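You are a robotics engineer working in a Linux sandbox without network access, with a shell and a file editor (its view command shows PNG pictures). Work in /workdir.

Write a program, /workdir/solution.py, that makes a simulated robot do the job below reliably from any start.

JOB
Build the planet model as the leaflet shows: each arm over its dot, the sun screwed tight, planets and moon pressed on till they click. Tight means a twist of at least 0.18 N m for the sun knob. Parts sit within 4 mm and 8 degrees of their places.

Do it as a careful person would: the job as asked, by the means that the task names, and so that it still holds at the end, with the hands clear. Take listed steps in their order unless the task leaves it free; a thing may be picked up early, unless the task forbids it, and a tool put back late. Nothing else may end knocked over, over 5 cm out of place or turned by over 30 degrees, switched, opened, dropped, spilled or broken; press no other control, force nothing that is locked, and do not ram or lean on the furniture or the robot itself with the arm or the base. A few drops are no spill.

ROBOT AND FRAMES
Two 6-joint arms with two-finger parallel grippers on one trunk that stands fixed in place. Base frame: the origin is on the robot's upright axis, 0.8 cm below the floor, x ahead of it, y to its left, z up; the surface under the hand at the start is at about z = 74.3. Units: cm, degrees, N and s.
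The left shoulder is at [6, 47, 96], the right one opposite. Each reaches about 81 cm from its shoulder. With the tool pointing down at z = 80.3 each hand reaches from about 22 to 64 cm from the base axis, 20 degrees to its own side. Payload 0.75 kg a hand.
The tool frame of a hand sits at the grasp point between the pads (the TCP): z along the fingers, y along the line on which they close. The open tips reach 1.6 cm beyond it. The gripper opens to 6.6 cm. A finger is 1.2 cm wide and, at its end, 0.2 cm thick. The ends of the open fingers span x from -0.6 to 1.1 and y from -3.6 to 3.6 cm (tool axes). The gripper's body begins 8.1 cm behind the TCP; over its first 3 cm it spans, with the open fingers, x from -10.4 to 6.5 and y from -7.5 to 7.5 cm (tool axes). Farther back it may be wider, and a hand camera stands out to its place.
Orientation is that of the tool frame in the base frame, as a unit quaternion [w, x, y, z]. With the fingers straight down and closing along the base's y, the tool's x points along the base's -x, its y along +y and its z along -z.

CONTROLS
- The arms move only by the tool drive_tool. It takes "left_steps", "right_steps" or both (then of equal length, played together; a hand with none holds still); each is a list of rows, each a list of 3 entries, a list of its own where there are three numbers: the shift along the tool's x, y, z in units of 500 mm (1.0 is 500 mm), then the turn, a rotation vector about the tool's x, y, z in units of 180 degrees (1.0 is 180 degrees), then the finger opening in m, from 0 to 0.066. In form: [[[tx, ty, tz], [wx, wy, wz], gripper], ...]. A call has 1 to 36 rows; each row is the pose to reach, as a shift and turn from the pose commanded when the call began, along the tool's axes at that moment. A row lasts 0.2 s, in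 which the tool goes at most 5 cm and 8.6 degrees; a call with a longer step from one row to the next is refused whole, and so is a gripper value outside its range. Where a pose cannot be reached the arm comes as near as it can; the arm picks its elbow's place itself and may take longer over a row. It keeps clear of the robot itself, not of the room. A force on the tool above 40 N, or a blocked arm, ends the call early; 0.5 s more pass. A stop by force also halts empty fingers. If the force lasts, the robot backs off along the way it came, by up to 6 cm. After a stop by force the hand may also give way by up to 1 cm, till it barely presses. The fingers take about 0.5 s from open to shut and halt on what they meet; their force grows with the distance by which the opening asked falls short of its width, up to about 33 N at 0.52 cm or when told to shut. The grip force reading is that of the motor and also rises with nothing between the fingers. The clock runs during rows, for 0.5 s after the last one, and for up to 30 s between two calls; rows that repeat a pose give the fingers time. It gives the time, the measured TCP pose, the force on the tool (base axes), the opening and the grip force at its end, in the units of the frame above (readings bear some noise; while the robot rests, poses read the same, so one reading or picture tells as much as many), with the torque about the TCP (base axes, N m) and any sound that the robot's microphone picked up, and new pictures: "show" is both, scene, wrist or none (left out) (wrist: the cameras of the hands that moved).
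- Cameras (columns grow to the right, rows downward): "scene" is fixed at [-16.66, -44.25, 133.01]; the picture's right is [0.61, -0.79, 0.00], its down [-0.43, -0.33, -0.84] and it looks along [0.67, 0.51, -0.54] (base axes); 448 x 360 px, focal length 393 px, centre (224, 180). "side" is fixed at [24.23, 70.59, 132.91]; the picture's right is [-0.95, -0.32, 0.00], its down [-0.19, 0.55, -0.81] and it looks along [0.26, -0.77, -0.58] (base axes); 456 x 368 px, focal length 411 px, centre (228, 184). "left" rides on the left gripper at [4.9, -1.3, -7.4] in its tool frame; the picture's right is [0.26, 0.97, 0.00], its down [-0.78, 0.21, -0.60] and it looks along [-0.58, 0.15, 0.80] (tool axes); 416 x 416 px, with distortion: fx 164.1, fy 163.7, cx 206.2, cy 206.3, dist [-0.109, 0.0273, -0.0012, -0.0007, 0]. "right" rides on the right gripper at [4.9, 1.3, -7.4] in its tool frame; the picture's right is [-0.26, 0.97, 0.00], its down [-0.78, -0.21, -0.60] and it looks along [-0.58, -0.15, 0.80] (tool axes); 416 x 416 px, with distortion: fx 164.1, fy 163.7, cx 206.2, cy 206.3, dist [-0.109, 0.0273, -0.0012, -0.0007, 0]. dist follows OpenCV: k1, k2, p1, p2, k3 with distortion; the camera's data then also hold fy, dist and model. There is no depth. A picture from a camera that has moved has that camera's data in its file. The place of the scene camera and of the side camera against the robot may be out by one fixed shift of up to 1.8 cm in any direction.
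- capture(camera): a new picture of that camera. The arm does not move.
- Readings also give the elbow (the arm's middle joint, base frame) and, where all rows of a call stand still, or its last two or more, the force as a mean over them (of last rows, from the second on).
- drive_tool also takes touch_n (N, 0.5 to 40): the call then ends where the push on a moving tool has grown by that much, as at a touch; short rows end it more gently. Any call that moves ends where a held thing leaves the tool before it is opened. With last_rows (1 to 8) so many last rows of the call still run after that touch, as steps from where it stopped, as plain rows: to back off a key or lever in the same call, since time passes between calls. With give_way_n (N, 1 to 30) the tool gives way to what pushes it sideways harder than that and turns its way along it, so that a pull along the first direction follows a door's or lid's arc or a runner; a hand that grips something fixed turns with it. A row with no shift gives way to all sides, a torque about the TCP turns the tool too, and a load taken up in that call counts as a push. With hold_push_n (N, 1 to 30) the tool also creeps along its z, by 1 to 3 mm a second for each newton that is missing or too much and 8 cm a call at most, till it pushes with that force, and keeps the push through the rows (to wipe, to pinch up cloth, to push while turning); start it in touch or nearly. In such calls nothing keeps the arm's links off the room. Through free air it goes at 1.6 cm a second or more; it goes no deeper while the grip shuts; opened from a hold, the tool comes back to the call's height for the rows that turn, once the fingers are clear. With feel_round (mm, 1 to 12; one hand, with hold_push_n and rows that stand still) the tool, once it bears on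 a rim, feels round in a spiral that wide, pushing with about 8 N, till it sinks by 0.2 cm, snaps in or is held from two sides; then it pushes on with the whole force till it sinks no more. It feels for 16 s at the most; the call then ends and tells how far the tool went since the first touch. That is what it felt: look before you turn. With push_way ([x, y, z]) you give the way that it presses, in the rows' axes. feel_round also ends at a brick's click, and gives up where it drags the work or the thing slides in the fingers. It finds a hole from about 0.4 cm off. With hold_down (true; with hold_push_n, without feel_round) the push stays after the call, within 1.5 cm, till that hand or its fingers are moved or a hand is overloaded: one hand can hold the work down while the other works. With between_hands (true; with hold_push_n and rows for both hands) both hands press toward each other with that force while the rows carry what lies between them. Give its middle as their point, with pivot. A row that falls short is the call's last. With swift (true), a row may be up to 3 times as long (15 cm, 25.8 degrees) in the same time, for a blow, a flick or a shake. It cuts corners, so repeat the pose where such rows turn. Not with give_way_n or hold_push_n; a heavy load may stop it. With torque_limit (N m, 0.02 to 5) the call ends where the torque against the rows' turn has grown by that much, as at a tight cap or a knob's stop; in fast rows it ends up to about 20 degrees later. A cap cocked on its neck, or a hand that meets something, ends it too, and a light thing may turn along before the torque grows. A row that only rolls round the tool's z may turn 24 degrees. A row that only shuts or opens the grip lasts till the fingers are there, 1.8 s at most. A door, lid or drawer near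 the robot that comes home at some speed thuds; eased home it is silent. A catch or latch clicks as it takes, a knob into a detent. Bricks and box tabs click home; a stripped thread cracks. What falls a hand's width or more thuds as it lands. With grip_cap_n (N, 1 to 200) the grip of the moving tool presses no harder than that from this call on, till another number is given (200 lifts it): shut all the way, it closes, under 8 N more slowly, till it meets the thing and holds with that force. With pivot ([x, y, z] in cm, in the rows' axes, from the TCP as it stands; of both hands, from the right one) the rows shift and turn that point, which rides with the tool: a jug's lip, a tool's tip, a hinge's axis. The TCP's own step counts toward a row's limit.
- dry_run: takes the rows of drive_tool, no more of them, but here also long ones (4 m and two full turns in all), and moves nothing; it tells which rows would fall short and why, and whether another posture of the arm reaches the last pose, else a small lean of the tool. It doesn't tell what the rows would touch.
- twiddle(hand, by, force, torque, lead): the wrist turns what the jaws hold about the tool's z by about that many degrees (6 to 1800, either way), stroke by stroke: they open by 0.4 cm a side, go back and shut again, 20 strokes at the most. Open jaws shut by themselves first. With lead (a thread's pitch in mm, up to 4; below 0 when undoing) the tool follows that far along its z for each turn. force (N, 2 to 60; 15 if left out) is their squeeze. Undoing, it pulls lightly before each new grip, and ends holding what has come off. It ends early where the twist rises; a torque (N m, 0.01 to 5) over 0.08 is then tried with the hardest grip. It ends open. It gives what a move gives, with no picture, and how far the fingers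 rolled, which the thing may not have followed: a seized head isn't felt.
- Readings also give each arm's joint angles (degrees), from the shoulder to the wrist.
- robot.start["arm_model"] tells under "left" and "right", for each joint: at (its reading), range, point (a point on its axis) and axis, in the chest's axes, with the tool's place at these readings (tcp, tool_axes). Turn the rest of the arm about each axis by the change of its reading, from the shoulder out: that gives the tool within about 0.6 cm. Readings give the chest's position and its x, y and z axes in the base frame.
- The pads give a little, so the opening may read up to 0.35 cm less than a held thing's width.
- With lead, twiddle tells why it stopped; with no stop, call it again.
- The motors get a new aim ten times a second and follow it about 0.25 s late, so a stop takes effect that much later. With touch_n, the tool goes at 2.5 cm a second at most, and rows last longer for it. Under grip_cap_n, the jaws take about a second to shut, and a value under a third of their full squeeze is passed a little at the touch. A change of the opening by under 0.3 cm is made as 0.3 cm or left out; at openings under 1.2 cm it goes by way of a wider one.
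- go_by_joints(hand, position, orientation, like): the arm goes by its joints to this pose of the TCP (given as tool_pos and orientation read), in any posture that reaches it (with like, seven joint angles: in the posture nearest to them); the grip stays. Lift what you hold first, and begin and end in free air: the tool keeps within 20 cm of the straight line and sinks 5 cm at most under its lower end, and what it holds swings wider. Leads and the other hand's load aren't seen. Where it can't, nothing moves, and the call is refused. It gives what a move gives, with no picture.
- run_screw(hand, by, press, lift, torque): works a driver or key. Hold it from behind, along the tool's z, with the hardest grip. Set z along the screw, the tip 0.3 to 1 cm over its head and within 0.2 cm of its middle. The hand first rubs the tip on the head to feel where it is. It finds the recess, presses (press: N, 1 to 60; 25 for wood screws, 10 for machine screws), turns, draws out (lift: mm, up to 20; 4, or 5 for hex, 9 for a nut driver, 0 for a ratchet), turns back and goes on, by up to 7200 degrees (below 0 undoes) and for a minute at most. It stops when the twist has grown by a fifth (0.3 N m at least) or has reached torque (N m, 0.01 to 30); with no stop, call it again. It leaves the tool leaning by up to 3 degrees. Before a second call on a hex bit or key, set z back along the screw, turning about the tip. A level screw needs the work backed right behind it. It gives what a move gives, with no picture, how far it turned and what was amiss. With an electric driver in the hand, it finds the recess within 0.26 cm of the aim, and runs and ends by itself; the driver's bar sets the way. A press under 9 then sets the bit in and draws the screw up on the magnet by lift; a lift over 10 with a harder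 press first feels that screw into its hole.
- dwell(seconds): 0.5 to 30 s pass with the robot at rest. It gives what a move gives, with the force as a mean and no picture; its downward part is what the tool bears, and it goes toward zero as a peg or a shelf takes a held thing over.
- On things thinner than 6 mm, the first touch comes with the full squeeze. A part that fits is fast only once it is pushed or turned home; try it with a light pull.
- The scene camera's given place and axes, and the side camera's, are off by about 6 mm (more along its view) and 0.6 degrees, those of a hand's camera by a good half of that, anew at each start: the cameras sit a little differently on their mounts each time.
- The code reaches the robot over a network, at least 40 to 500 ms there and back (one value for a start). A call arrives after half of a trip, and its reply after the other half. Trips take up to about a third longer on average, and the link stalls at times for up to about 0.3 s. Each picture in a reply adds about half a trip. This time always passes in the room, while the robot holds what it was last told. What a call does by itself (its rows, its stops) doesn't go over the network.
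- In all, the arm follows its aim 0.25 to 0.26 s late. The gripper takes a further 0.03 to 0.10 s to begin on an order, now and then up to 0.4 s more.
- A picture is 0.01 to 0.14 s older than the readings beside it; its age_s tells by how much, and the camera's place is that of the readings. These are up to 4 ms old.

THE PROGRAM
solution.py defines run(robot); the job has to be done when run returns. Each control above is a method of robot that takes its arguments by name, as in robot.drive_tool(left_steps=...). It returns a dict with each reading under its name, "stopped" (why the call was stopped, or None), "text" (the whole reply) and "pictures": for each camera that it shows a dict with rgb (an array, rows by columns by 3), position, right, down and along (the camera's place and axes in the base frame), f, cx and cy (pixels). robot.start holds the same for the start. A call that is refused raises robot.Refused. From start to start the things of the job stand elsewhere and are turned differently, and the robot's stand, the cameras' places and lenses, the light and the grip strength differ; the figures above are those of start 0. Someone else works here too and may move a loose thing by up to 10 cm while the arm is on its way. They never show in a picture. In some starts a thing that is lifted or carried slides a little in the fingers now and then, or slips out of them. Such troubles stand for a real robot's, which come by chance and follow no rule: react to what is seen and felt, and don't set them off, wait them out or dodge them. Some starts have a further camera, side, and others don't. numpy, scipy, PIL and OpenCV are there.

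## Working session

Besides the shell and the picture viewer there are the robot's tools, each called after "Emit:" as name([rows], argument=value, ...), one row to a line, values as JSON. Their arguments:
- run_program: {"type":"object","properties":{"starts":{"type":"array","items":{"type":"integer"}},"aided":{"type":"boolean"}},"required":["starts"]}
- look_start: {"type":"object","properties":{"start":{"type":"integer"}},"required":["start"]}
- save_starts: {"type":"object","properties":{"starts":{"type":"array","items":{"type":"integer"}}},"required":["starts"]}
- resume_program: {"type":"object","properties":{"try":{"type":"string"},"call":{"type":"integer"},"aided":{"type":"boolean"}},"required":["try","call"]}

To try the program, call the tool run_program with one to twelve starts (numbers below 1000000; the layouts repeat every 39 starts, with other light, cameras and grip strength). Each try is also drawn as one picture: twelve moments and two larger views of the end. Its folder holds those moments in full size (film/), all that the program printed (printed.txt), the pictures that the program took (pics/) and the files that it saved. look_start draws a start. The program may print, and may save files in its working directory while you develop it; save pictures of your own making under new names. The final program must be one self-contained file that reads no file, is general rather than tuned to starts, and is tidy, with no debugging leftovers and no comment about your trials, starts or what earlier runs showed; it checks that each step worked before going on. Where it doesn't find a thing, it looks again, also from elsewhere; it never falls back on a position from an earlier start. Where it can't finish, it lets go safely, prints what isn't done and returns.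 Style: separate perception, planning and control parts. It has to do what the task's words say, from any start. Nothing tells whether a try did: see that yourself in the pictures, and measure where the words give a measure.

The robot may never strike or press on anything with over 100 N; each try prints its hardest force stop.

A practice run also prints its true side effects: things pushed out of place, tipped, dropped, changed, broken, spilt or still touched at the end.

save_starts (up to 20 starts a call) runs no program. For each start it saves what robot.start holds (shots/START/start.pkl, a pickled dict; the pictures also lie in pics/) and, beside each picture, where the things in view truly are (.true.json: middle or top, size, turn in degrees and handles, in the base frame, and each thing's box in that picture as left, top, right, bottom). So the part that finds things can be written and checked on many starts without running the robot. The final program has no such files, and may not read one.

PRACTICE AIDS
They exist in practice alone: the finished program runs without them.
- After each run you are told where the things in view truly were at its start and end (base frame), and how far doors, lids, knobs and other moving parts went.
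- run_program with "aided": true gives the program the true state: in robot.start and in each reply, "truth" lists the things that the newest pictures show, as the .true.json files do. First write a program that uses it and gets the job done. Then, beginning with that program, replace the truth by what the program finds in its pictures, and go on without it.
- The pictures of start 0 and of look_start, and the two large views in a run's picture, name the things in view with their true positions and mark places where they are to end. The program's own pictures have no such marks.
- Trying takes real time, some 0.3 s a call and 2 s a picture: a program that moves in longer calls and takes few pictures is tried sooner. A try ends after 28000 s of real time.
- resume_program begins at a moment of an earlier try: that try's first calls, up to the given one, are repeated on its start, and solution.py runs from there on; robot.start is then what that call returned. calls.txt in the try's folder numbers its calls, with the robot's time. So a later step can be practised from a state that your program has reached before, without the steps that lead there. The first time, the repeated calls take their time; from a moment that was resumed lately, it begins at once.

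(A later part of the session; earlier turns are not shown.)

```bash
cd /workdir; cat src/i_build.py
```

```text
# ======================================================================================
# Control: building
# ======================================================================================

class Builder(Surveyor):
    """Carries out the leaflet's steps, one part after the other."""

    @staticmethod
    def follow_part(part, views, spread):
        """Bring a part's pose up to date from new pictures."""
        frame = track(part, part.pose, views, spread)
        if frame is None:
            part.lose()
            raise Setback(f"the {part} is not where it was")
        D('  fit', views[-1].index, views[-1].located, difference(frame, part.pose)) #D
        part.pose = frame

    def pick(self, part, move):
        """Go down to a part, watching it all the way, grip it and lift it."""
        hand, views, rise = move.hand, [], self.planner.rise(part, move.source)
        part.pose, hand.opening = move.source, part.span + JAW_ROOM
        self.reach(hand, shifted(part.pose @ move.grasp, Z * rise))
        for height in (rise, 3.5, 1.2):
            hand.settle(shifted(part.pose @ move.grasp, Z * height), 0.2)
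            views.append(self.look(hand))
            self.follow_part(part, views, spread_of(0.3, 0.03, 1.0 if part.kind == "arm" else 0.01, 3))
        hand.settle(part.pose @ move.grasp, 0.06)
        D('  at', difference(hand.tool, part.pose @ move.grasp), hand.force) #D
        hand.set_opening(0)
        D('  closed', hand.width, difference(hand.tool, part.pose @ move.grasp)) #D
        hand.load, hand.hold = part, squared(part, inverse(hand.tool) @ part.pose)
        hand.glide(shifted(hand.tool, Z * rise))
        self.check_hold(hand)

    def check_hold(self, hand):
        """See how the part lies in the fingers now, for it may have slid."""
        part, view = hand.load, self.look(hand)
        if not hand.gripping:
            raise Setback(f"the {part} is not in the fingers")
        tool = view.pose @ inverse(hand.mount)
        spread = spread_of(0.15, 0.25 if part.kind in ("arm", "knob") else 0.05, 1.2 if part.kind == "arm" else 0.3, 3)
        frame = track(part, tool @ hand.hold, [view], spread)
        D('  hold', view.index, view.located, frame is not None and difference(frame, tool @ hand.hold), hand.width, TR(part)) #D
        if frame is not None:
            hand.hold = inverse(tool) @ frame
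        part.pose = tool @ hand.hold

    def release(self, hand, rise):
        """Open the fingers and take the hand straight up."""
        part = hand.load
        part.pose = hand.tool @ hand.hold
        hand.set_opening(part.span + JAW_ROOM)
        hand.load = None
        hand.glide(shifted(hand.tool, Z * rise))

    def set_down(self, part, move):
        """Put the held part down, so that it can be taken in another way."""
        hand = move.hand
        self.reach(hand, shifted(move.target, 6 * Z) @ inverse(hand.hold))
        for height in (5, 0.6):
            hand.settle(shifted(move.target, Z * height) @ inverse(hand.hold), 0.2)
            self.check_hold(hand)
        hand.glide(shifted(move.target, -0.25 * Z) @ inverse(hand.hold), 0.3, learn=0)
        self.release(hand, 6)
        part.pose[2, 3] = move.target[2, 3]
        self.look(hand) #D
        D('  put', TR(part)) #D

    def thread(self, part, move):
        """Slide the held arm or collar down the post."""
        hand, dial = move.hand, self.scene.dial
        seat, bottom = inverse(dial.pose) @ move.target, move.target[2, 3] - part.foot

        def tool_at(height):
            return shifted(dial.pose @ seat, Z * (height - bottom)) @ inverse(hand.hold)

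        self.reach(hand, tool_at(POST_TOP + 2))
        for height in (POST_TOP + 0.4, POST_TOP + 0.3, POST_TOP - 1.2):
            self.check_hold(hand)
            hand.settle(tool_at(height))
        for height in list(np.arange(POST_SHOULDER - 0.3, bottom + 0.5, -2.0)) + [bottom]:
            for force in (0, 3, 8, 14):
                hand.glide(tool_at(height), 0.4, learn=0, push=-force * Z)
                D('  down %.1f' % (height - bottom), force, difference(hand.tool @ hand.hold, tool_at(height) @ hand.hold), hand.force) #D
                if hand.tool[2, 3] - tool_at(height)[2, 3] < 0.8:
                    break
        hand.glide(tool_at(bottom), 0.4, learn=0, push=-7 * Z)
        D('  home', difference(hand.tool @ hand.hold, dial.pose @ seat), hand.force) #D
        if hand.tool[2, 3] - tool_at(bottom)[2, 3] > 0.6:
            raise Setback(f"the {part} sticks on the post")
        self.release(hand, POST_TOP + 2 - bottom)
        part.pose, part.fitted = dial.pose @ seat, True
        self.follow_part(part, [self.look(hand)], spread_of(0.1, 0.1, 1, 2))
        self.check_seat(part)
        D('  end', TR(part), TR(dial), dial.pose[:2, 3]) #D

    def check_seat(self, part):
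        """Accept an arm or the collar that is seen on the post if it is well down and over its dot."""
        seat = self.scene.seat(part)
        miss = difference(part.pose, seat)
        part.fitted = part.fast = miss[2] < 0.6 and (part.kind == "collar" or abs(miss[5]) < 8)
        if part.fast:
            part.pose = seat

    def engage(self, hand, seat, tip):
        """Lower the held part's socket over the pin, whose tip it meets so far above its seat."""
        def tool_at(height):
            return shifted(seat(), Z * height) @ inverse(hand.hold)

        def level():
            return hand.tool[2, 3] - tool_at(0)[2, 3]

        blocked = tip
        for offset in np.c_[[0, 0] + [0.13] * 3 + [0.25, 0] * 3] * spoke(np.arange(11) * 120.0):
            hand.settle(tool_at(blocked + 0.4), 0.15)
            self.check_hold(hand)
            above = hand.dipped(hand.posture(shifted(tool_at(blocked), offset)), -0.3)
            hand.settle(hand.calibration.tool(above), 0.06, 12)
            D('  hover', difference(hand.tool @ hand.hold, seat())) #D
            hand.follow([hand.dipped(hand.joints, level() - blocked + 0.6)], learn=0)
            D('  dip', difference(hand.tool @ hand.hold, seat()), hand.force) #D
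            hand.glide(shifted(tool_at(blocked - 0.5), offset), learn=0, push=-3 * Z)
            D('  in', difference(hand.tool @ hand.hold, seat()), hand.force) #D
            if level() < blocked - 0.27:
                return
            blocked = max(blocked, level())
        raise Setback(f"the {hand.load} does not go over its pin")

    def start_screw(self, knob, move):
        """Set the held knob on the tip of the post."""
        hand, seat = move.hand, inverse(self.scene.dial.pose) @ move.target
        self.reach(hand, shifted(move.target, 3.5 * Z) @ inverse(hand.hold))
        self.engage(hand, lambda: self.scene.dial.pose @ seat, 1.1)
        self.release(hand, 4)
        knob.fitted = True

    def tighten(self, knob):
        """Turn the knob clockwise, stroke by stroke, until the twist stops the hand.

        It counts as tight only when a fresh, slow stroke is stopped at once.
        """
        dial, seat = self.scene.dial, self.scene.seat(knob)[:3, 3]
        knob.depth = 0.2
        hand, grasp, angles = self.planner.sweep(knob)

        def knob_at(angle):
            return pose(np.r_[dial.pose[:2, 3], knob.pose[2, 3]], turn(Z * angle))

        def circle_round(bearings, grip, **manner):
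            hand.follow([hand.posture(knob_at(angle) @ grip) for angle in bearings], **manner)

        middle, hand.opening = len(angles) // 2, knob.span + JAW_ROOM
        self.reach(hand, shifted(knob_at(angles[middle]) @ grasp, 4 * Z))
        self.look(hand)
        hand.settle(knob_at(angles[middle]) @ grasp, 0.2)
        circle_round(angles[middle::-1], grasp)
        for turned in range(0, 10 * 360, angles[0] - angles[-1]):
            self.look(hand)
            hand.settle(knob_at(angles[0]) @ grasp, 0.12, 3)
            hand.set_opening(0)
            if hand.width < knob.radius:
                knob.lose()
                raise Setback(f"the {knob} is not on the post")
            grip = inverse(knob_at(angles[0])) @ hand.tool
            slow = np.linspace(angles[0], angles[4], 10)[1:]
            push = np.r_[np.clip(4 * (seat - dial.pose[:3, 3])[:2], -3, 3), -2.5]
            for bearings in [angles[1:]] if turned else [slow, angles[5:]]:
                try:
                    circle_round(bearings, grip, learn=0, push=push, torque_limit=0.22)
                except Setback as stop:
                    D('  turned', turned, bearings is slow, hand.reply[hand.side + '_torque'], TR(knob), TR(dial)) #D
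                    knob.fast = bearings is slow and "torque" in str(stop)
                    hand.set_opening(knob.span + JAW_ROOM)
                    return self.recover()
            knob.pose[2, 3] = max(knob.pose[2, 3] - SCREW_PITCH * (angles[0] - angles[-1]) / 360, seat[2])
            hand.set_opening(knob.span + JAW_ROOM)
            circle_round(angles[-2::-1], grasp)
        raise Setback(f"the {knob} does not get tight")

    def set_on_pin(self, ball, move):
        """Find the held ball's pin and leave the ball on it."""
        hand, scene, views = move.hand, self.scene, []
        above = shifted(move.target, 4.5 * Z) @ inverse(hand.hold)
        for tool in self.planner.peeks(hand, above, move.target[:3, 3] - Z * ball.foot):
            self.reach(hand, tool)
            views.append(self.look(hand))
        pin = find_pin(scene.arm_of(ball).pose, scene.pin_offset(ball), views)
        if pin is None:
            raise Setback(f"the pin for the {ball} is not to be seen")
        seat = pose(apply(pin, PIN_LENGTH * Z) + Z * (ball.foot - PIN_LENGTH), move.target[:3, :3])
        hand.clicked = False
        hand.glide(above)
        self.engage(hand, lambda: seat, PIN_LENGTH)
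        self.release(hand, 4)
        ball.pose, ball.fitted, ball.fast = seat, True, hand.clicked

    def press(self, ball):
        """Press on the ball with the fingertips, harder and harder, till it clicks."""
        hand, tool = self.planner.touch(ball)
        touch, hand.opening, hand.clicked = inverse(ball.pose) @ tool, ball.span + JAW_ROOM, False
        self.reach(hand, shifted(tool, 3 * Z))
        self.follow_part(ball, [self.look(hand)], spread_of(0.1, 0.03, 0.01, 0.01))
        hand.set_opening(TIP_GAP)
        hand.settle(shifted(ball.pose @ touch, 0.7 * Z), 0.1)
        for force in range(3, 33, 3):
            hand.glide(ball.pose @ touch, learn=0, push=-force * Z)
            D('  push', force, difference(hand.tool, ball.pose @ touch), hand.force, hand.width) #D
            ball.fast = hand.clicked
            if ball.fast or length(difference(hand.tool, ball.pose @ touch)[:3]) > 1.2:
                break
        hand.glide(shifted(hand.tool, 4 * Z), learn=0)
        self.look(hand) #D
        D('  end', TR(ball), TR(self.scene.dial)) #D
        if not ball.fast:
            raise Setback(f"the {ball} does not click")

    def recover(self):
        """After a setback, take note of what was dropped and bring the hands clear."""
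        for hand in self.hands:
            if hand.load is not None and not hand.gripping:
                hand.load.pose = hand.tool @ hand.hold
                hand.load.lose()
                hand.load = None
            for _ in range(12):
                higher = hand.calibration.joints(shifted(hand.tool, 1.5 * Z))
                if hand.tool[2, 3] > POST_TOP + 6 or self.planner.strain(hand, higher) == np.inf:
                    break
                hand.follow([higher], learn=0)
            if not hand.in_step:
                hand.jump(hand.idle_command(hand.joints))

    def advance(self, part):
        """Take the next step that a part needs."""
        if part.fitted:
            return {"knob": self.tighten, "ball": self.press}.get(part.kind, self.check_seat)(part)
        if part.pose is None:
            return self.search(part)
        if all(hand.load is None for hand in self.hands) and (part.kind != "arm" or tilt(part.pose) > LEVEL):
            self.inspect(part)
        move, final = self.planner.next_move(part)
        D(part, move.hand.side, 'lean %.0f yb %.0f cost %.1f' % (np.degrees(np.arcsin(move.grasp[2, 0])), bearing(move.grasp[:, 1]), move.cost), final, move.hand.reply['clock']) #D
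        if move.hand.load is None:
            self.pick(part, move)
        steps = {"arm": self.thread, "collar": self.thread, "knob": self.start_screw, "ball": self.set_on_pin}
        (steps[part.kind] if final else self.set_down)(part, move)

    def fit(self, part):
        """Bring a part to its seat and make it fast, trying again after setbacks."""
        for _ in range(20):
            try:
                self.advance(part)
            except Blocked:
                raise
            except Setback as setback:
                print(f"Setback: {setback}")
                SAVE(self, f'{part.name}{part.kind}{_}') #D
                self.recover()
            if part.fast:
                return
        raise Blocked(f"the {part} could not be fitted")

    def build(self):
        self.survey()
        for part in self.scene.parts:
            SAVE(self, part.name + part.kind) #D
            self.fit(part)

    def stand_clear(self):
        """Put down what is still held and park both hands."""
        self.recover()
        for hand in self.hands:
            if hand.load is not None:
                self.set_down(hand.load, self.planner.way_down(hand))
        for hand in self.hands:
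            self.make_room(hand)


def run(robot):
    builder = Builder(robot)
    for stage in (builder.build, builder.stand_clear):
        try:
            stage()
        except Setback as setback:
            print(f"Stopped: {setback}")
    undone = [str(part) for part in builder.scene.parts if not part.fast]
    print("Not done: " + ", ".join(undone) if undone else "The planet model is built.")
```

```bash
cd /workdir; cat src/f_plan.py
```

```text
# ======================================================================================
# Planning
# ======================================================================================

OPEN, PAD_MIDDLE, JAW_ROOM, TIP_GAP = 6.6, 0.37, 1.2, 0.5
DECK = np.concatenate([beads([x, -56, z], [x, 56, z], 3.5) for x, z in ((15.5, 83), (15.5, 79), (10.5, 83))]
                      + [[[6, y, 94, 10] for y in (-47, 47)]])
GRIPPER_BODY = np.array([[[-2.7, -7.5, -9.8], [2.7, 7.5, -8.1]],
                         [[-3.5, -4.5, -21.0], [3.5, 4.5, -9.8]],
                         [[-11.2, -2.3, -14.0], [-6.0, 2.3, -9.5]],
                         [[-7.0, -2.3, -16.0], [-3.5, 2.3, -10.5]]])
GRIPPER_SPHERES = np.array([[0, 3.5, 0, 2], [0, -3.5, 0, 2], [0, 4.6, -4, 3], [0, -4.6, -4, 3],
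                            [0, 4.5, -9, 4.2], [0, -4.5, -9, 4.2], [5.4, 0, -8.3, 3], [-8.4, 0, -12, 4.4],
                            [0, 0, -13, 6], [0, 0, -19, 6]])


def aim(heading, lean):
    """The tool's rotation with the fingers leaning toward a bearing, the camera on top."""
    return turn(Z * heading) @ turn(Y * (180 - lean)) @ turn(Z * 180)


def squared(part, hold):
    """The part's pose in the tool's frame once the pads have shut on it."""
    rotation = hold[:3, :3]
    if not part.round:
        across = bearing(rotation[1])
        if part.kind == "arm" and abs(wrap(across, 60)) < 15:
            across -= wrap(across, 60)
        rotation = swing(rotation @ spoke(across), Y) @ rotation
    return pose(hold[:3, 3] * [1, 0, 1], rotation)


def box_gaps(points, boxes):
    """The distances of points from boxes (least and greatest corner)."""
    return length(np.maximum(np.maximum(boxes[:, 0] - points[:, None], points[:, None] - boxes[:, 1]), 0))


@lru_cache
def gripper_shape(width):
    """Boxes that hold the gripper, and its outermost corners with the room that each needs."""
    levels = [-8.1, -5.2, -4, -3, -2, -1.2, -0.5, 0.1, 0.6, 1.0, 1.3, 1.6]
    sections = np.array([[finger_corners(z, width, side) for z in levels] for side in (-1, 1)])
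    slabs = np.concatenate([sections[:, 1:], sections[:, :-1]], 2).reshape(-1, 8, 3)
    corners = [[*corner, 0.6] for box in GRIPPER_BODY for corner in product(*box.T)]
    corners += [[*corner, 0] for corner in sections.reshape(-1, 3)]
    return np.r_[GRIPPER_BODY, np.stack([slabs.min(1), slabs.max(1)], 1)], np.array(corners)


class Scene:
    """What is known of the table."""

    def __init__(self):
        self.parts, self.dial, self.leaflet = make_parts(), make_dial(), make_leaflet()
        self.mat = np.array([[-100, -100, -MAT_THICKNESS], [100, 100, 0]])
        self.clutter = np.zeros((0, 4))

    def obstacles(self, without=None):
        things = [thing for thing in self.parts + [self.dial, self.leaflet]
                  if thing.pose is not None and thing is not without]
        return np.concatenate([thing.spheres() for thing in things] + [self.clutter])

    def headroom(self, points):
        """How far points are from the mat and the table."""
        return np.minimum(box_gaps(points, self.mat[None])[:, 0], points[:, 2] + MAT_THICKNESS)

    def move_dial(self, frame):
        """Take note of the dial's new pose; what is fitted goes with it."""
        for part in self.parts:
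            if part.fitted:
                part.pose = frame @ inverse(self.dial.pose) @ part.pose
        self.dial.pose = frame

    def arm_of(self, ball):
        return self.parts[list(ARMS).index("earth" if ball.name == "moon" else ball.name)]

    def pin_offset(self, ball):
        """Where a ball's pin is on its arm."""
        arm = self.arm_of(ball)
        return np.array([ARMS[arm.name][1][ball.name == "moon"], 0, CUP_TOP - hub_height(arm.name)])

    def seat(self, part):
        """The part's pose in the finished model."""
        if part.kind == "arm":
            return spun(shifted(self.dial.pose, Z * hub_height(part.name)), ARMS[part.name][0])
        if part.kind == "ball":
            return self.arm_of(part).pose @ pose(self.pin_offset(part) + Z * part.foot)
        return shifted(self.dial.pose, Z * (POST_SHOULDER + COLLAR_HEIGHT * part.round + part.foot))


Move = namedtuple("Move", "cost hand grasp source target")


class Planner:
    """Chooses hands, grasps and ways. A grasp is the tool's pose in the part's frame."""

    def __init__(self, scene, hands):
        self.scene, self.hands = scene, hands
        self.random, self.thorough = np.random.default_rng(0), False

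    def surroundings(self, hand, without=None, parked=False):
        """Spheres over all that a hand must avoid: the things, the robot's deck, and the
        other arm where it is, or else parked."""
        base = hand.calibration.base()
        other, = (other for other in self.hands if other is not hand)
        joints = other.home if parked else other.joints
        pivots = apply(base, other.linkage.chain(joints)[0])
        return np.r_[placed(base, DECK), beads(pivots[2], pivots[3], 6.0),
                     placed(other.calibration.tool(joints), GRIPPER_SPHERES), self.scene.obstacles(without)]

    def clearance(self, hand, tool, width, spheres):
        """The gripper's least distance from the spheres; nearness to the table counts less."""
        boxes, corners = gripper_shape(round(width, 1))
        camera = apply(hand.mount, -Z)
        corners = placed(tool, np.r_[corners, [[*camera, 2.5]]])
        room = 6 * (self.scene.headroom(corners[:, :3]) - corners[:, 3]).min()
        if room < 0:
            return room
        local = apply(inverse(tool), spheres[:, :3])
        near = box_gaps(local, np.array([[boxes[:, 0].min(0), boxes[:, 1].max(0)]]))[:, 0] < spheres[:, 3] + 3
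        gaps = np.minimum(box_gaps(local[near], boxes).min(1), length(local[near] - camera) - 1.5) - spheres[near, 3]
        return gaps.min(initial=min(room, 3))

    @staticmethod
    def load_clearance(load, spheres, axes=3):
        """The least gap between two sets of spheres; with two axes, as seen from above."""
        near = spheres[length(spheres[:, :3] - load[0, :3]) < spheres[:, 3] + 20]
        return (cdist(load[:, :axes], near[:, :axes]) - load[:, 3:] - near[:, 3]).min(initial=3)

    @staticmethod
    def strain(hand, joints):
        """The cost of a posture; infinite near a joint's limit, a straight elbow or wrist."""
        if joints is None:
            return np.inf
        low, high = hand.linkage.limits.T
        margins = np.minimum(joints - np.maximum(low, [-110, -90, 20, -125, 6, -180]),
                             np.minimum(high, [110, 90, 160, 125, 180, 180]) - joints)
        return np.inf if margins.min() < 2 else np.square([3, 3, 3, 3, 5, 3] / margins).sum() + (34 / joints[2]) ** 5

    def descent_cost(self, hand, tool, widths, spheres, rise):
        """The cost of going straight down to a pose and up again, with the fingers at these widths."""
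        cost, room = 0.0, 3.0
        for height in (0, rise):
            cost += self.strain(hand, hand.calibration.joints(shifted(tool, Z * height)))
            if cost == np.inf:
                return cost
        for height, width in product([0, 0.6, *np.arange(1.5, rise + 1, 1.5)], widths):
            room = min(room, self.clearance(hand, shifted(tool, Z * height), width, spheres))
            if room < 0.15:
                return np.inf
        return cost + 0.6 / room

    def station_cost(self, hand, part, frame, grasp, spheres, rise):
        """The cost of taking a part from frame, or of leaving it there."""
        widths = [part.span + JAW_ROOM]
        if part.kind == "ball":
            widths, spheres = widths + [part.span], spheres + [0, 0, 0.25, 0]
        elif part.kind == "arm":
            spheres = np.r_[spheres, part.spheres(frame)[length(part.body[:, :3]) > HUB_FLAT]]
        return self.descent_cost(hand, frame @ grasp, widths, spheres, rise)

    @staticmethod
    def rise(part, frame):
        """How far a part has to go straight up to be free of the model or of its neighbours."""
        return max(POST_TOP + part.foot + 2 - frame[2, 3], 4) if frame[2, 3] - part.foot > DIAL_TOP + 0.6 else 6

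    @staticmethod
    def grasp_with(part, frame, rotation):
        """The grasp of a part at frame by a tool so turned, high enough to clear the ground."""
        pad = np.array([PAD_MIDDLE, 0, part.depth])
        tip_drop = ((pad - finger_corners(1.6, 0, 1)[::2]) @ rotation[2]).max()
        lift = max(tip_drop + 0.2 - part.rest_height(frame), 0)
        return inverse(frame) @ pose(frame[:3, 3] + Z * lift - rotation @ pad, rotation)

    def grasps(self, part, frame):
        """The grasps of a part, with their costs. Best is a lean that has the camera above
        the part, and a hub taken by its flats."""
        leans = range(-48, 46, 3) if self.thorough else (-45, -35, -25, -12, 0, 12, 22, 30, 35, 40)
        if part.round and tilt(frame) > LEVEL:
            headings = bearing(frame[:3, 2]) + np.arange(0, 360, 15 if self.thorough else 30)
        else:
            frame, headings = pose(), (-150, -60, -30, 0, 30, 60, 150, 180) if part.kind == "arm" else (0,)
        for heading, lean in product(headings, leans):
            cost = 3 * np.tanh(((lean - 32) / 25) ** 2) + 1.5 * (part.kind == "arm" and heading % 60 == 0)
            yield cost, self.grasp_with(part, frame, aim(heading, lean))

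    def variants(self, part, frame, grasp):
        """The poses that are the same as this one for a part that is round about its z,
        and that have the jaws about level and the fingers pointing down."""
        if part.kind == "arm":
            return [frame]
        frames = [spun(frame, angle) for angle in range(0, 360, 5 if self.thorough else 15)]
        return [frame for frame in frames if abs(frame[2] @ grasp[:, 1]) < 0.2 and frame[2] @ grasp[:, 2] < -0.5]

    def stations(self, hand, part, frames, grasp, spheres):
        costs = [self.station_cost(hand, part, frame, grasp, spheres, self.rise(part, frame)) for frame in frames]
        return [(cost, frame, hand.calibration.joints(frame @ grasp))
                for cost, frame in zip(costs, frames) if cost < np.inf]

    def holds(self, part, frame):
        """For each hand and grasp that can get at the part there: cost, hand, grasp, stations."""
        result = []
        for hand in self.hands:
            spheres = self.surroundings(hand, part, parked=True)
            for cost, grasp in self.grasps(part, frame):
                frames = [frame] if part.round and tilt(frame) > LEVEL else self.variants(part, frame, grasp)
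                stations = self.stations(hand, part, frames, grasp, spheres)
                result += [(cost, hand, grasp, stations)] * bool(stations)
        return result

    @staticmethod
    def present_hold(hand):
        return 0, hand, inverse(hand.hold), [(0, hand.load.pose, hand.joints)]

    def link(self, part, holds, frame):
        """The cheapest move from one of the holds to frame, or None."""
        moves, spheres = [], {hand: self.surroundings(hand, part, parked=True) for hand in self.hands}
        for cost, hand, grasp, stations in holds:
            ends = self.stations(hand, part, self.variants(part, frame, grasp), grasp, spheres[hand])
            moves += [Move(cost + a + b + np.square((p - q) / 250).sum(), hand, grasp, source, target)
                      for (a, source, p), (b, target, q) in product(stations, ends)]
        return min(moves, key=lambda move: move.cost, default=None)

    def free_places(self, part, slant, count):
        """Poses at which a part, tilted by slant, can be set down on the mat or the dial."""
        spheres, (low, high), centre = self.scene.obstacles(part), self.scene.mat, self.scene.dial.pose[:3, 3]
        for place in self.random.normal(centre - 5 * X, [11, 16, 0], (count, 3)):
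            on_dial = length(place - centre) < DIAL_RADIUS
            frame = pose(place, turn(Z * self.random.uniform(0, 360)) @ turn(Y * slant))
            frame = shifted(frame, Z * (part.rest_height(frame) + on_dial * DIAL_TOP))
            load = part.spheres(frame)
            if on_dial:
                borne = length(load[:, :2] - centre[:2]).max() < DIAL_RADIUS - 1.5 and not slant
            else:
                margin = 5 if part.round and tilt(part.pose) > LEVEL else 2
                borne = ((load[:, :2] > low[:2] + margin) & (load[:, :2] < high[:2] - margin)).all()
            if borne and self.load_clearance(load, spheres[spheres[:, 2] > on_dial - 0.5], 2) > 1:
                yield frame

    def tip_up(self, ball, angle, place):
        """The move that tips a toppled ball up by an angle where it lies, or None."""
        frame = place @ pose(rotation=turn(-Y * angle))
        frame = shifted(frame, Z * (ball.rest_height(frame) - ball.rest_height(place)))
        return self.link(ball, self.holds(ball, place), frame)

    def relays(self, part, holds, slant, onward):
        """A few moves to free places, each with its cost and that of the move onward from there."""
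        options = []
        for count, place in enumerate(self.free_places(part, slant, 2500)):
            first = self.link(part, holds, place)
            second = first and onward(place)
            if second:
                options.append((first.cost + second.cost, first))
            if count * len(options) > (30 if slant else 250) or count > (60 if slant else 400):
                break
        return options

    def ways(self, part):
        """The moves with which a part may go on, each with its cost and whether it ends at the seat.

        A part that is tilted is first stood up, a toppled ball by as many turns as it takes.
        """
        holds = [self.present_hold(hand) for hand in self.hands if hand.load is part]
        seat, holds = self.scene.seat(part), holds or self.holds(part, part.pose)
        tilted = tilt(part.pose) > LEVEL
        direct = None if tilted else self.link(part, holds, seat)
        options = [(direct.cost - 6, direct)] if direct else []
        endings = self.holds(part, seat) if holds and not (direct and direct.cost < 7) else []
        if endings:
            options += self.relays(part, holds, 0, partial(self.link, part, endings))
            if tilted or self.thorough:
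                options = options or self.relays(part, holds, 0, partial(self.link, part, holds))
            for slant, angle in ((72, 72), (115, 43)) if tilted and part.round else ():
                options = options or self.relays(part, holds, slant, partial(self.tip_up, part, angle))
        return [(cost, move, move is direct) for cost, move in options]

    def next_move(self, part):
        """The move that brings a part to its seat, or else on its way there, and which of the two it is."""
        for self.thorough in (False, True):
            options = self.ways(part)
            if options:
                return min(options, key=lambda option: option[0])[1:]
        raise Blocked(f"there is no way to bring the {part} to its seat")

    def way_down(self, hand):
        """A move that puts a hand's load down anywhere."""
        for slant in (0, 72):
            for place in self.free_places(hand.load, slant, 1000):
                if move := self.link(hand.load, [self.present_hold(hand)], place):
                    return move
        raise Blocked(f"there is no place to put the {hand.load}")

    def sweep(self, knob):
        """The hand, the grasp and the bearings of the best clockwise stroke round the knob."""
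        strokes = []
        for hand, lean in product(self.hands, (-55, -45, -32, -15, 0, 30, 50)):
            spheres, grasp = self.surroundings(hand, knob, parked=True), self.grasp_with(knob, pose(), aim(0, lean))
            angles, worth, roll = [], 0, None
            for angle in range(360, -360, -7):
                frame = pose(knob.pose[:3, 3], turn(Z * angle))
                cost = self.station_cost(hand, knob, frame, grasp, spheres, 0)
                last, roll = roll, hand.calibration.joints(frame @ grasp)[5] if cost < 4 else None
                if last is None or roll is None or abs(roll - last) > 20:
                    angles, worth = [], 0
                if roll is not None:
                    angles, worth = angles + [angle], worth + 2 - cost
                    strokes.append((worth, hand, grasp, angles))
                if worth < 0:
                    angles, worth = [], 0
        if not strokes:
            raise Blocked(f"no hand can turn the {knob}")
        return max(strokes, key=lambda stroke: stroke[0])[1:]

    def touch(self, ball):
        """The best hand and pose to press on the top of a ball with the fingertips."""
        offers, top = [], ball.pose[:3, 3] + ball.radius * Z
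        for hand in self.hands:
            spheres = self.surroundings(hand, ball, parked=True)
            for heading, lean in product(range(0, 360, 15), (-40, -25, 0, 25, 40)):
                rotation, tip = aim(heading, lean), [np.interp(-lean, (-25, 25), FINGER[-1, 1:3]), 0, FINGER[-1, 0]]
                tool = pose(top - rotation @ tip, rotation)
                cost = self.descent_cost(hand, tool, [TIP_GAP], spheres, 4) + (lean / 25) ** 2
                offers.append((cost + length(difference(tool, hand.tool)) / 200, hand, tool))
        cost, hand, tool = min(offers, key=lambda offer: offer[0])
        if cost == np.inf:
            raise Blocked(f"no hand can press on the {ball}")
        return hand, tool

    def viewpoint(self, hand, point, elevations, distances, shun=()):
        """The joints of a free posture from which the hand's camera sees a point, as near as
        may be, and not along the directions to shun; None if there is none."""
        spheres, offers = self.surroundings(hand), []
        screens = spheres[length(spheres[:, :3] - point) > 2.5]
        for heading, elevation, distance, glance in product(range(0, 360, 20), elevations, distances, (-8, 12, 36, 56)):
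            rotation = aim(heading, glance + elevation - 90)
            sight = rotation @ unit(turn(-Y * glance)[:, 2] + 0.1 * hand.sign * Y)
            tool = pose(point - distance * sight - rotation @ hand.mount[:3, 3], rotation)
            joints = hand.calibration.joints(tool)
            cost = self.strain(hand, joints) + distance / 4 + sum(5 * max(sight @ way, 0) ** 2 for way in shun)
            if cost < np.inf and tool[2, 3] > 3:
                offers.append((cost + np.abs(joints - hand.joints).sum() / 200, tool, joints, sight))
        for _, tool, joints, sight in sorted(offers, key=lambda offer: offer[0]):
            if (self.clearance(hand, tool, OPEN, spheres) > 1.5
                    and self.load_clearance(np.array(beads(point - 2 * sight, point - 14 * sight, 0.5)), screens) > 0):
                return joints
        return None

    def peeks(self, hand, tool, point):
        """Two poses near tool from which the camera sees a point past the fingers and their load."""
        spheres, offers = self.surroundings(hand, hand.load), []
        for shift in product(np.arange(-4, 4.1), np.arange(-4, 4.1), [0]):
            near = shifted(tool, shift)
            eye = apply(near, hand.mount[:3, 3])
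            sight = np.array(beads(point + 2 * unit(eye - point), eye, 0.6))
            if (self.strain(hand, hand.calibration.joints(near)) < np.inf
                    and box_gaps(apply(inverse(near), sight[:, :3]), gripper_shape(round(hand.width, 1))[0]).min() > 0.6
                    and self.load_clearance(sight, np.r_[spheres, hand.load.spheres(near @ hand.hold)]) > 0
                    and self.clearance(hand, near, hand.width, spheres) > 0.8):
                offers.append((length(shift), unit(eye - point), near))
        pairs = [(min(length(p - q), 0.35) - 0.03 * (a + b), [first, second])
                 for (a, p, first), (b, q, second) in product(offers, offers)]
        return max(pairs, key=lambda pair: pair[0], default=(0, [tool]))[1]

    def route(self, hand, goal):
        """Joint waypoints that take a hand, with what it holds, to goal through free air."""
        spheres = self.surroundings(hand, hand.load)
        widths = [hand.width] if hand.load or abs(hand.opening - hand.width) < 0.5 else [hand.width, hand.opening]

        def room(joints):
            tool = hand.calibration.tool(joints)
            gap = min(tool[2, 3] - 2, *(self.clearance(hand, tool, width, spheres) for width in widths))
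            if hand.load is None:
                return gap
            load = hand.load.spheres(tool @ hand.hold)
            return min(gap, self.load_clearance(load, spheres), (load[:, 2] - load[:, 3]).min())

        def free(start, end, margin):
            travel = np.abs(end - start) @ [1.1, 1.1, 0.8, 0.35, 0.35, 0.22]
            return all(room(joints) >= margin for joints in np.linspace(start, end, int(travel / 1.5) + 2))

        def raised(joints, height):
            higher = hand.calibration.joints(shifted(hand.calibration.tool(joints), Z * height))
            return joints if self.strain(hand, higher) == np.inf or abs(higher[5] - joints[5]) > 90 else higher

        margin = min(1.8, 0.8 * room(hand.joints), 0.8 * room(goal))
        for first, second in sorted(product((0, 5, 10, 16), repeat=2), key=sum):
            path = [hand.joints, raised(hand.joints, first), raised(goal, second), goal]
            if all(free(*leg, margin) for leg in zip(path, path[1:])):
                return path[1:]
        for _ in range(150):
            first, second = self.random.uniform(0, 16, 2)
            via = hand.home + self.random.normal(0, [15, 8, 8, 10, 15, 0])
            via[0] += self.random.uniform() * ((hand.joints[0] + goal[0]) / 2 - via[0])
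            path = [hand.joints, raised(hand.joints, first), np.r_[via[:5], hand.joints[5]],
                    np.r_[via[:5], goal[5]], raised(goal, second), goal]
            if all(free(*leg, margin) for leg in zip(path, path[1:])):
                return path[1:]
        raise Setback(f"no free way for the {hand.side} hand")
```

```bash
cd /workdir; cat src/e_find.py
```

```text
# ======================================================================================
# Perception: where the things are
# ======================================================================================

def spread_of(shift, height, tilt, yaw):
    """The covariance of a pose from its standard deviations."""
    return np.diag(np.square([shift, shift, height, tilt, tilt, yaw]))


def profiles(view, points, directions, offsets):
    """For points of edges: which of them the view shows, their normals in the picture, and
    how steeply the colour changes across the edge at these offsets (pixels)."""
    pixels = view.project(points)
    along = unit(view.project(points + 0.05 * directions) - pixels)
    normals = along[..., ::-1] * [1, -1]
    seen = view.shows(pixels - 2 * normals) & view.shows(pixels + 2 * normals)
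    spots = pixels[seen, None] + offsets[:, None] * normals[seen, None]
    across, lengthwise = (length(view.sample(spots + 0.8 * way[seen, None], view.tones)
                                 - view.sample(spots - 0.8 * way[seen, None], view.tones))
                          for way in (normals, along))
    return seen, normals[seen], np.maximum(across - lengthwise, 0)


def edge_profiles(thing, frame, view, offsets):
    """The visible edge points of a thing, with their normals and profiles."""
    points, directions = thing.outline(apply(inverse(frame), view.position))
    seen, normals, steepness = profiles(view, apply(frame, points), directions @ frame[:3, :3].T, offsets)
    return apply(frame, points[seen]), normals, steepness


def fit_edges(thing, frame, views, spread, windows=(3, 3, 2, 2, 1.5, 1.2, 1.2, 1.2)):
    """The pose near frame, known to the covariance spread, that lays the thing's edges on
    those in the pictures; windows are the widths (pixels) of the successive searches."""
    guess, prior = frame, np.linalg.inv(spread)
    for window in windows:
        information, pull = prior.copy(), prior @ difference(guess, frame)
        offsets = np.arange(-2.5 * window, 2.5 * window + 0.01, 0.5)
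        for view in views:
            points, normals, steepness = edge_profiles(thing, frame, view, offsets)
            votes = np.square(steepness) * np.exp(-0.5 * (offsets / window) ** 2) + 1e-6
            misses = 1.3 * (votes @ offsets) / votes.sum(1)
            slopes = np.stack([((view.project(points + 0.01 * way) - view.project(points)) * normals).sum(1)
                               for way in np.eye(3)], 1) / 0.01
            slopes = np.c_[slopes, np.radians(np.cross(points - frame[:3, 3], slopes))]
            weights = np.tanh(votes.max(1) / 0.03) * robust_weights(misses, 1.5 * window)
            # Blur and shading make a small sphere look larger or smaller, so its size is not used.
            weighted = (slopes - (thing.kind == "ball") * weights @ slopes / (weights.sum() + 1)).T * weights
            information += weighted @ slopes
            pull += weighted @ misses
        frame = nudged(frame, np.linalg.solve(information, pull))
    return frame


def edge_support(thing, frame, views):
    """For each visible edge point, from 0 to 1, how clearly an edge shows just there."""
    offsets = np.array([-0.5, 0.5, -4, 4])
    steepness = np.concatenate([edge_profiles(thing, frame, view, offsets)[2] for view in views])
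    return np.tanh(np.maximum(steepness[:, :2].max(1) - steepness[:, 2:].min(1), 0) ** 2 / 0.02)


def best_views(views, point, count=7):
    """The nearest of the views that show a point from well above."""
    showing = [view for view in views
               if view.shows(view.project(point[None]))[0] and unit(view.position - point)[2] > 0.35]
    return sorted(showing, key=lambda view: length(view.position - point))[:count]


def resemblance(tones, colour):
    """From 0 to 1, how much tones are like a colour; strong colours vary more with the light."""
    tolerance = [0.7, 0.36, 0.36] + np.abs(tone(colour)) * [0, 0.25, 0.25]
    return np.exp(-np.square((tones - tone(colour)) / tolerance).sum(-1))


class Mosaic:
    """What most of the views agree on in level planes over a patch of the table."""

    STEP = 0.2

    def __init__(self, views, low, high):
        self.views, self.layers = views, {}
        self.points = np.stack(np.meshgrid(*(np.arange(a, b, self.STEP) for a, b in zip(low, high)), [0],
                                           indexing="ij"), -1)[:, :, 0]

    def layer(self, height):
        height = round(height / 0.4) * 0.4
        if height not in self.layers:
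            stack = []
            for view in self.views:
                pixels = view.project(self.points + Z * height)
                seen = view.shows(pixels) & (unit(view.position - self.points)[..., 2] > 0.5)
                stack.append(np.where(seen[..., None], view.sample(pixels, view.tones), np.float32(9)))
            stack = np.sort(stack, 0)
            middle = np.maximum((stack < 9).sum(0, keepdims=True) - 1, 0) // 2
            self.layers[height] = cv2.GaussianBlur(np.take_along_axis(stack, middle, 0)[0], (0, 0), 0.7)
        return self.layers[height]

    def discs(self, colour, radius, height, count):
        """The likeliest middles of discs of a colour that stand out from their surroundings."""
        layer = self.layer(height)
        alike, score = resemblance(layer, colour), []
        for way in spoke(np.arange(0, 360, 30.0))[:, :2] / self.STEP:
            inner, outer = (tuple(np.round(way * reach).astype(int)) for reach in (0.7 * radius, radius + 0.5))
            contrast = length(np.roll(layer, inner, (0, 1)) - np.roll(layer, outer, (0, 1)))
            score.append(np.roll(alike, inner, (0, 1)) * np.tanh(contrast / 0.25))
        score = np.mean(np.sqrt(score), 0) ** 2
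        peaks = (score == ndimage.maximum_filter(score, 9)) & (score > 0.15)
        return list(self.points[peaks][np.argsort(-score[peaks])[:count]] + Z * height)


def likeness(part, frame, views):
    """From 0 to 1, how well the part's colour shows where it would be."""
    face = part.radius * 0.72 * spoke(np.arange(0, 360, 30.0))
    face = apply(frame, face * 0.7 if part.round else face + Z * part.foot)
    tones = np.array([view.sample(view.project(face), view.tones) for view in views])
    shades = [part.colour] + SHADES.get(part.colour, [])
    return max(resemblance(np.median(tones, (0, 1)), shade) for shade in shades)


def merit(part, frame, views):
    """From 0 to 1, how well the pictures bear out the part at this pose."""
    if not views:
        return 0.0
    support = edge_support(part, frame, views)
    return support.sum() / (len(support) + 2 * len(views)) * likeness(part, frame, views) ** 0.5


def track(part, frame, views, spread):
    """The part's pose near frame, or None if the pictures do not show it there."""
    best, most = None, 0.3 if part.fitted else 0.42
    for shift in np.r_[[[0, 0, 0]], 0.6 * spoke(np.arange(0, 360, 60.0))]:
        fitted = fit_edges(part, shifted(frame, shift), views, spread, (5, 4, 3, 3, 2, 2, 1.5, 1.2, 1.2, 1.2))
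        worth = merit(part, fitted, views)
        if worth > most:
            best, most = fitted, worth + 0.03
        if most > 0.75:
            break
    return best


def find_pin(hub, offset, views):
    """The pose of the pin at this offset from a hub, whose play lets it swing and droop; or None."""
    pin = make_pin()
    guesses = [hub @ pose(rotation=turn([0, droop, np.degrees(aside / offset[0])])) @ pose(offset)
               for droop, aside in product(np.arange(-0.5, 3.6, 0.5), np.arange(-0.6, 0.61, 0.1))]
    guess = max(guesses, key=lambda frame: merit(pin, frame, views))
    frame = fit_edges(pin, guess, views, spread_of(0.1, 0.05, 0.01, 0.01), (1.5, 1.2, 1.2, 1.2))
    D('  pin', difference(frame, hub @ pose(offset)), 'merit %.2f' % merit(pin, frame, views), [view.index for view in views]) #D
    return frame if merit(pin, frame, views) > 0.3 else None


def axis_evidence(ball, centre, axes, view):
    """For each of these directions of a ball's z, how well the view bears out its brass
    socket and its ring. Edges near the ball's own outline tell nothing."""
    eye, axes = view.position - centre, axes[:, None]

    def evidence(points, directions, exposed=True, brass=True):
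        sights = unit(eye - points)
        tangents = np.cross(points, sights)
        beyond = length(tangents) - ball.radius
        on_outline = (np.abs(beyond) < 0.17) & (np.abs((unit(tangents) * directions).sum(-1)) > 0.6)
        seen, normals, steepness = profiles(view, centre + points, directions, np.array([-0.4, 0.4]))
        beside = view.sample(view.project(centre + points[seen]) + [1.3 * normals, -1.3 * normals], view.tones)
        warmth = np.clip((beside[..., 1] - beside[..., 2]).max(0) / 0.7, 0, 1) if brass else 1
        support = np.zeros(seen.shape)
        support[seen] = np.tanh(steepness.max(1) ** 2 / 0.04) * warmth - 0.4
        telling = exposed & ~on_outline & ((beyond > 0) | ((points * sights).sum(-1) > 0))
        return (support * telling * length(np.cross(directions, sights))).sum(1)

    side, spokes = unit(np.cross(axes, eye)), spoke(np.arange(0, 360, 22.5))
    outward = spokes[:, :1] * side + spokes[:, 1:2] * np.cross(side, axes)
    around, facing = np.cross(axes, outward), axes @ eye < -ball.foot
    root = np.sqrt(ball.radius ** 2 - ball.base ** 2)
    shank = -np.linspace(root + 0.08, ball.foot - 0.08, 3)[:, None] * axes
    total = 0.5 * evidence(0.4 * ball.base * outward - ball.foot * axes, around, facing)
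    for depth, flank in ((root, side), (ball.foot, -side)):
        total += evidence(ball.base * outward - depth * axes, around, facing | (spokes[:, 1] > 0.1))
        total += evidence(shank + ball.base * flank, axes)
    return total + 2 * evidence(ball.span / 2 * outward, around, ball.span > 2 * ball.radius, False)


def find_axis(ball, frame, views):
    """The pose of a ball with its z turned away from its socket; upright unless it plainly is not."""
    centres = [fit_edges(ball, frame, [view], spread_of(0.3, 0.3, 0.01, 0.01))[:3, 3] for view in views]
    axis = Z
    for cap, count in ((180, 900), (12, 150)):
        heights = np.linspace(1, np.cos(np.radians(cap)), count)[:, None]
        axes = spoke(np.arange(count) * 137.5) * np.sqrt(1 - heights ** 2) + Z * heights
        axes = np.r_[[Z], axes @ swing(Z, axis).T]
        evidence = sum(axis_evidence(ball, centre, axes, view) for centre, view in zip(centres, views))
        axis = axes[evidence.argmax()]
    toppled = evidence.max() - max(evidence[0], 0) > (1.5 if axis[2] < 0.8 else 6) and axis[2] < 0.95
    D('  axis', axis, 'tilt %.0f ev %.1f/%.1f%s' % (np.degrees(np.arccos(axis[2])), evidence.max(), evidence[0], '!' * int(toppled))) #D
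    return pose(frame[:3, 3], swing(Z, axis if toppled else Z))


def fit_any_way(part, frame, views):
    """The best pose near frame of a part that may be tilted."""
    spread = spread_of(0.4, 0.4, 15 if len(part.edges) else 0.01, 15)
    guesses = [spun(frame, yaw) for yaw in ((0, 20, 40) if part.kind == "hub" else (0,))]
    if len(part.edges) and part.kind != "hub":
        guesses += [nudged(frame, np.r_[0, 0, 0, tip]) for tip in 28 * spoke(np.arange(0, 360, 60.0))]
    return max((fit_edges(part, guess, views, spread) for guess in guesses),
               key=lambda fitted: merit(part, fitted, views) - tilt(fitted) / 250)


def look_alikes(part, mosaic, count):
    """Fitted poses of what may be this ball, collar or hub."""
    rise, radius = 0 if part.round else part.foot, max(part.radius, length(part.body[:, :2]).max() + 0.3)
    for height in (part.foot + rise, min(part.foot, part.radius) + rise - MAT_THICKNESS):
        for point in mosaic.discs(part.colour, radius, height, count):
            views = best_views(mosaic.views, point)
            if len(views) > 1:
                yield fit_any_way(part, pose(point - Z * rise), views)


def arms_on(hub, arms, views):
    """For each arm, its best pose with its hub at this one, and the evidence for that."""
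    def evidence(arm, frame):
        return (edge_support(arm, frame, views) - 0.4).sum() / (50 * len(views))

    views, spread = best_views(views, hub[:3, 3]), spread_of(0.1, 0.1, 5, 3)
    stub = make_hub(line([1.6, 0, 0], [3.8, 0, 0], ROD_RADIUS))
    start = max((fit_edges(stub, spun(hub, yaw), views, spread, (2, 2, 1.2)) for yaw in range(0, 360, 60)),
                key=lambda frame: evidence(stub, frame))
    level = pose(start[:3, 3], turn(Z * bearing(start[:3, 0])))
    for arm in arms:
        rolled = max((start @ pose(rotation=turn(X * roll)) for roll in range(-36, 37, 4)), key=partial(evidence, arm))
        frame = max((fit_edges(arm, guess, views, spread) for guess in (level, rolled)), key=partial(evidence, arm))
        yield arm, frame, evidence(arm, frame)


def grounded(part, frame):
    """A part's pose as it was seen, made to rest on the table, the mat or the dial if it nearly does."""
    if part.kind != "arm" and tilt(frame) < LEVEL:
        frame = pose(frame[:3, 3])
    gap = min(part.rest_height(frame) + np.array([-MAT_THICKNESS, 0, DIAL_TOP]) - frame[2, 3], key=abs)
    return shifted(frame, Z * gap) if abs(gap) < 0.35 else frame


def find_parts(parts, mosaic, taken=()):
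    """The poses of those parts that the mosaic shows, away from the spheres taken."""
    def free(frame):
        return not len(taken) or (length(taken[:, :3] - frame[:3, 3]) - taken[:, 3]).min() > 0.2

    offers, arms = [], [part for part in parts if part.kind == "arm"]
    for part in [part for part in parts if part.kind != "arm"] + [make_hub()] * bool(arms):
        tried = []
        for frame in look_alikes(part, mosaic, 9 if part.kind == "hub" else 5):
            worth = merit(part, frame, best_views(mosaic.views, frame[:3, 3]))
            if worth < 0.4 or not free(frame):
                continue
            if part.kind != "hub":
                offers.append((part, frame, worth * (1 + part.body[:, 3].sum())))
            elif all(length(frame[:3, 3] - point) > 1 for point in tried):
                offers += [(arm, fitted, 10 + evidence)
                           for arm, fitted, evidence in arms_on(frame, arms, mosaic.views) if evidence > 0.25]
                tried.append(frame[:3, 3])
    found = {}
    for part, frame, _ in sorted(offers, key=lambda offer: -offer[2]):
        if part not in found and free(frame):
            found[part], taken = grounded(part, frame), np.r_[np.reshape(taken, (-1, 4)), part.spheres(frame)]
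    return found


def find_leaflet(leaflet, mosaic):
    """The leaflet's pose, from the front edge of the paper that shows behind the mat."""
    layer = mosaic.layer(0.0)
    paper = (length(layer[..., 1:]) < 0.3) & (layer[..., 0] > tone(MAT_COLOUR)[0] + 0.3) & (layer[..., 0] < 8)
    labels, count = ndimage.label(ndimage.binary_opening(paper, iterations=2))
    if not count:
        return None
    points = mosaic.points[labels == np.bincount(labels[labels > 0]).argmax()]
    yaw = max(np.arange(-30, 30.0), key=lambda a: np.percentile((points - points.mean(0)) @ spoke(a), 0.5))
    near, far = np.percentile(points @ turn(Z * yaw), [0.5, 99.5], axis=0)
    guess = pose(turn(Z * yaw) @ [near[0] - 0.4, (near[1] + far[1]) / 2, -MAT_THICKNESS], turn(Z * yaw))
    return fit_edges(leaflet, guess, mosaic.views, spread_of(2, 0.01, 0.01, 5), (9, 9, 6, 6, 4, 3, 2, 2))


def find_dial_yaw(centre, views, last=None):
    """The dial's turn, at which its dots lie on the right rings; last if too few of them show."""
    yaws, scores = np.arange(0, 360, 0.25), []
    rim = np.multiply.outer([DOT_RADIUS - 0.15, DOT_RADIUS + 0.15], spoke(np.arange(0, 360, 30.0)))
    for view, ((angle, _), radius) in product(views, zip(ARMS.values(), RING_RADII)):
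        pixels = view.project(np.r_[centre, DIAL_TOP] + radius * spoke(yaws + angle) + rim[:, :, None])
        inner, outer = view.sample(pixels, view.tones)[..., 0]
        contrast = np.tanh(np.maximum(inner - outer, 0) / 0.8) * view.shows(pixels).all(0)
        scores.append(np.sort(contrast, 0)[:7].mean(0) / len(views))
    score = ndimage.gaussian_filter1d(np.sum(scores, 0), 3, mode="wrap")
    if last is not None:
        score = score - np.where(np.abs(wrap(yaws - last)) < 5, 0.8, 1.2)
    return yaws[score.argmax()] if score.max() >= 0 else last


def find_mat(mosaic):
    """The mat's least and greatest corner."""
    green = length(mosaic.layer(0.0)[..., 1:] - tone(MAT_COLOUR)[1:]) < 0.35
    rows, columns = (np.flatnonzero(green.sum(axis) * mosaic.STEP > 8)[[0, -1]] for axis in (1, 0))
    return mosaic.points[rows, columns] - [Z * MAT_THICKNESS, Z * 0]


def find_clutter(mosaic, mat, known):
    """Spheres over the pegs and rests on the mat, apart from the spheres known."""
    layer = mosaic.layer(0.4) - tone(MAT_COLOUR)
    inside = ((mosaic.points > mat[0] + 1) & (mosaic.points < mat[1] - 1))[..., :2].all(-1)
    points = mosaic.points[(layer[..., 1] > 0.4) & (layer[..., 0] > 0.1) & (layer[..., 0] < 3) & inside]
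    low = known[known[:, 2] < 3]
    apart = (length(points[:, None, :2] - low[:, :2]) - low[:, 3]).min(1) > 0.2
    return np.c_[points[apart] + 0.25 * Z, np.full(apart.sum(), 0.25)]
```

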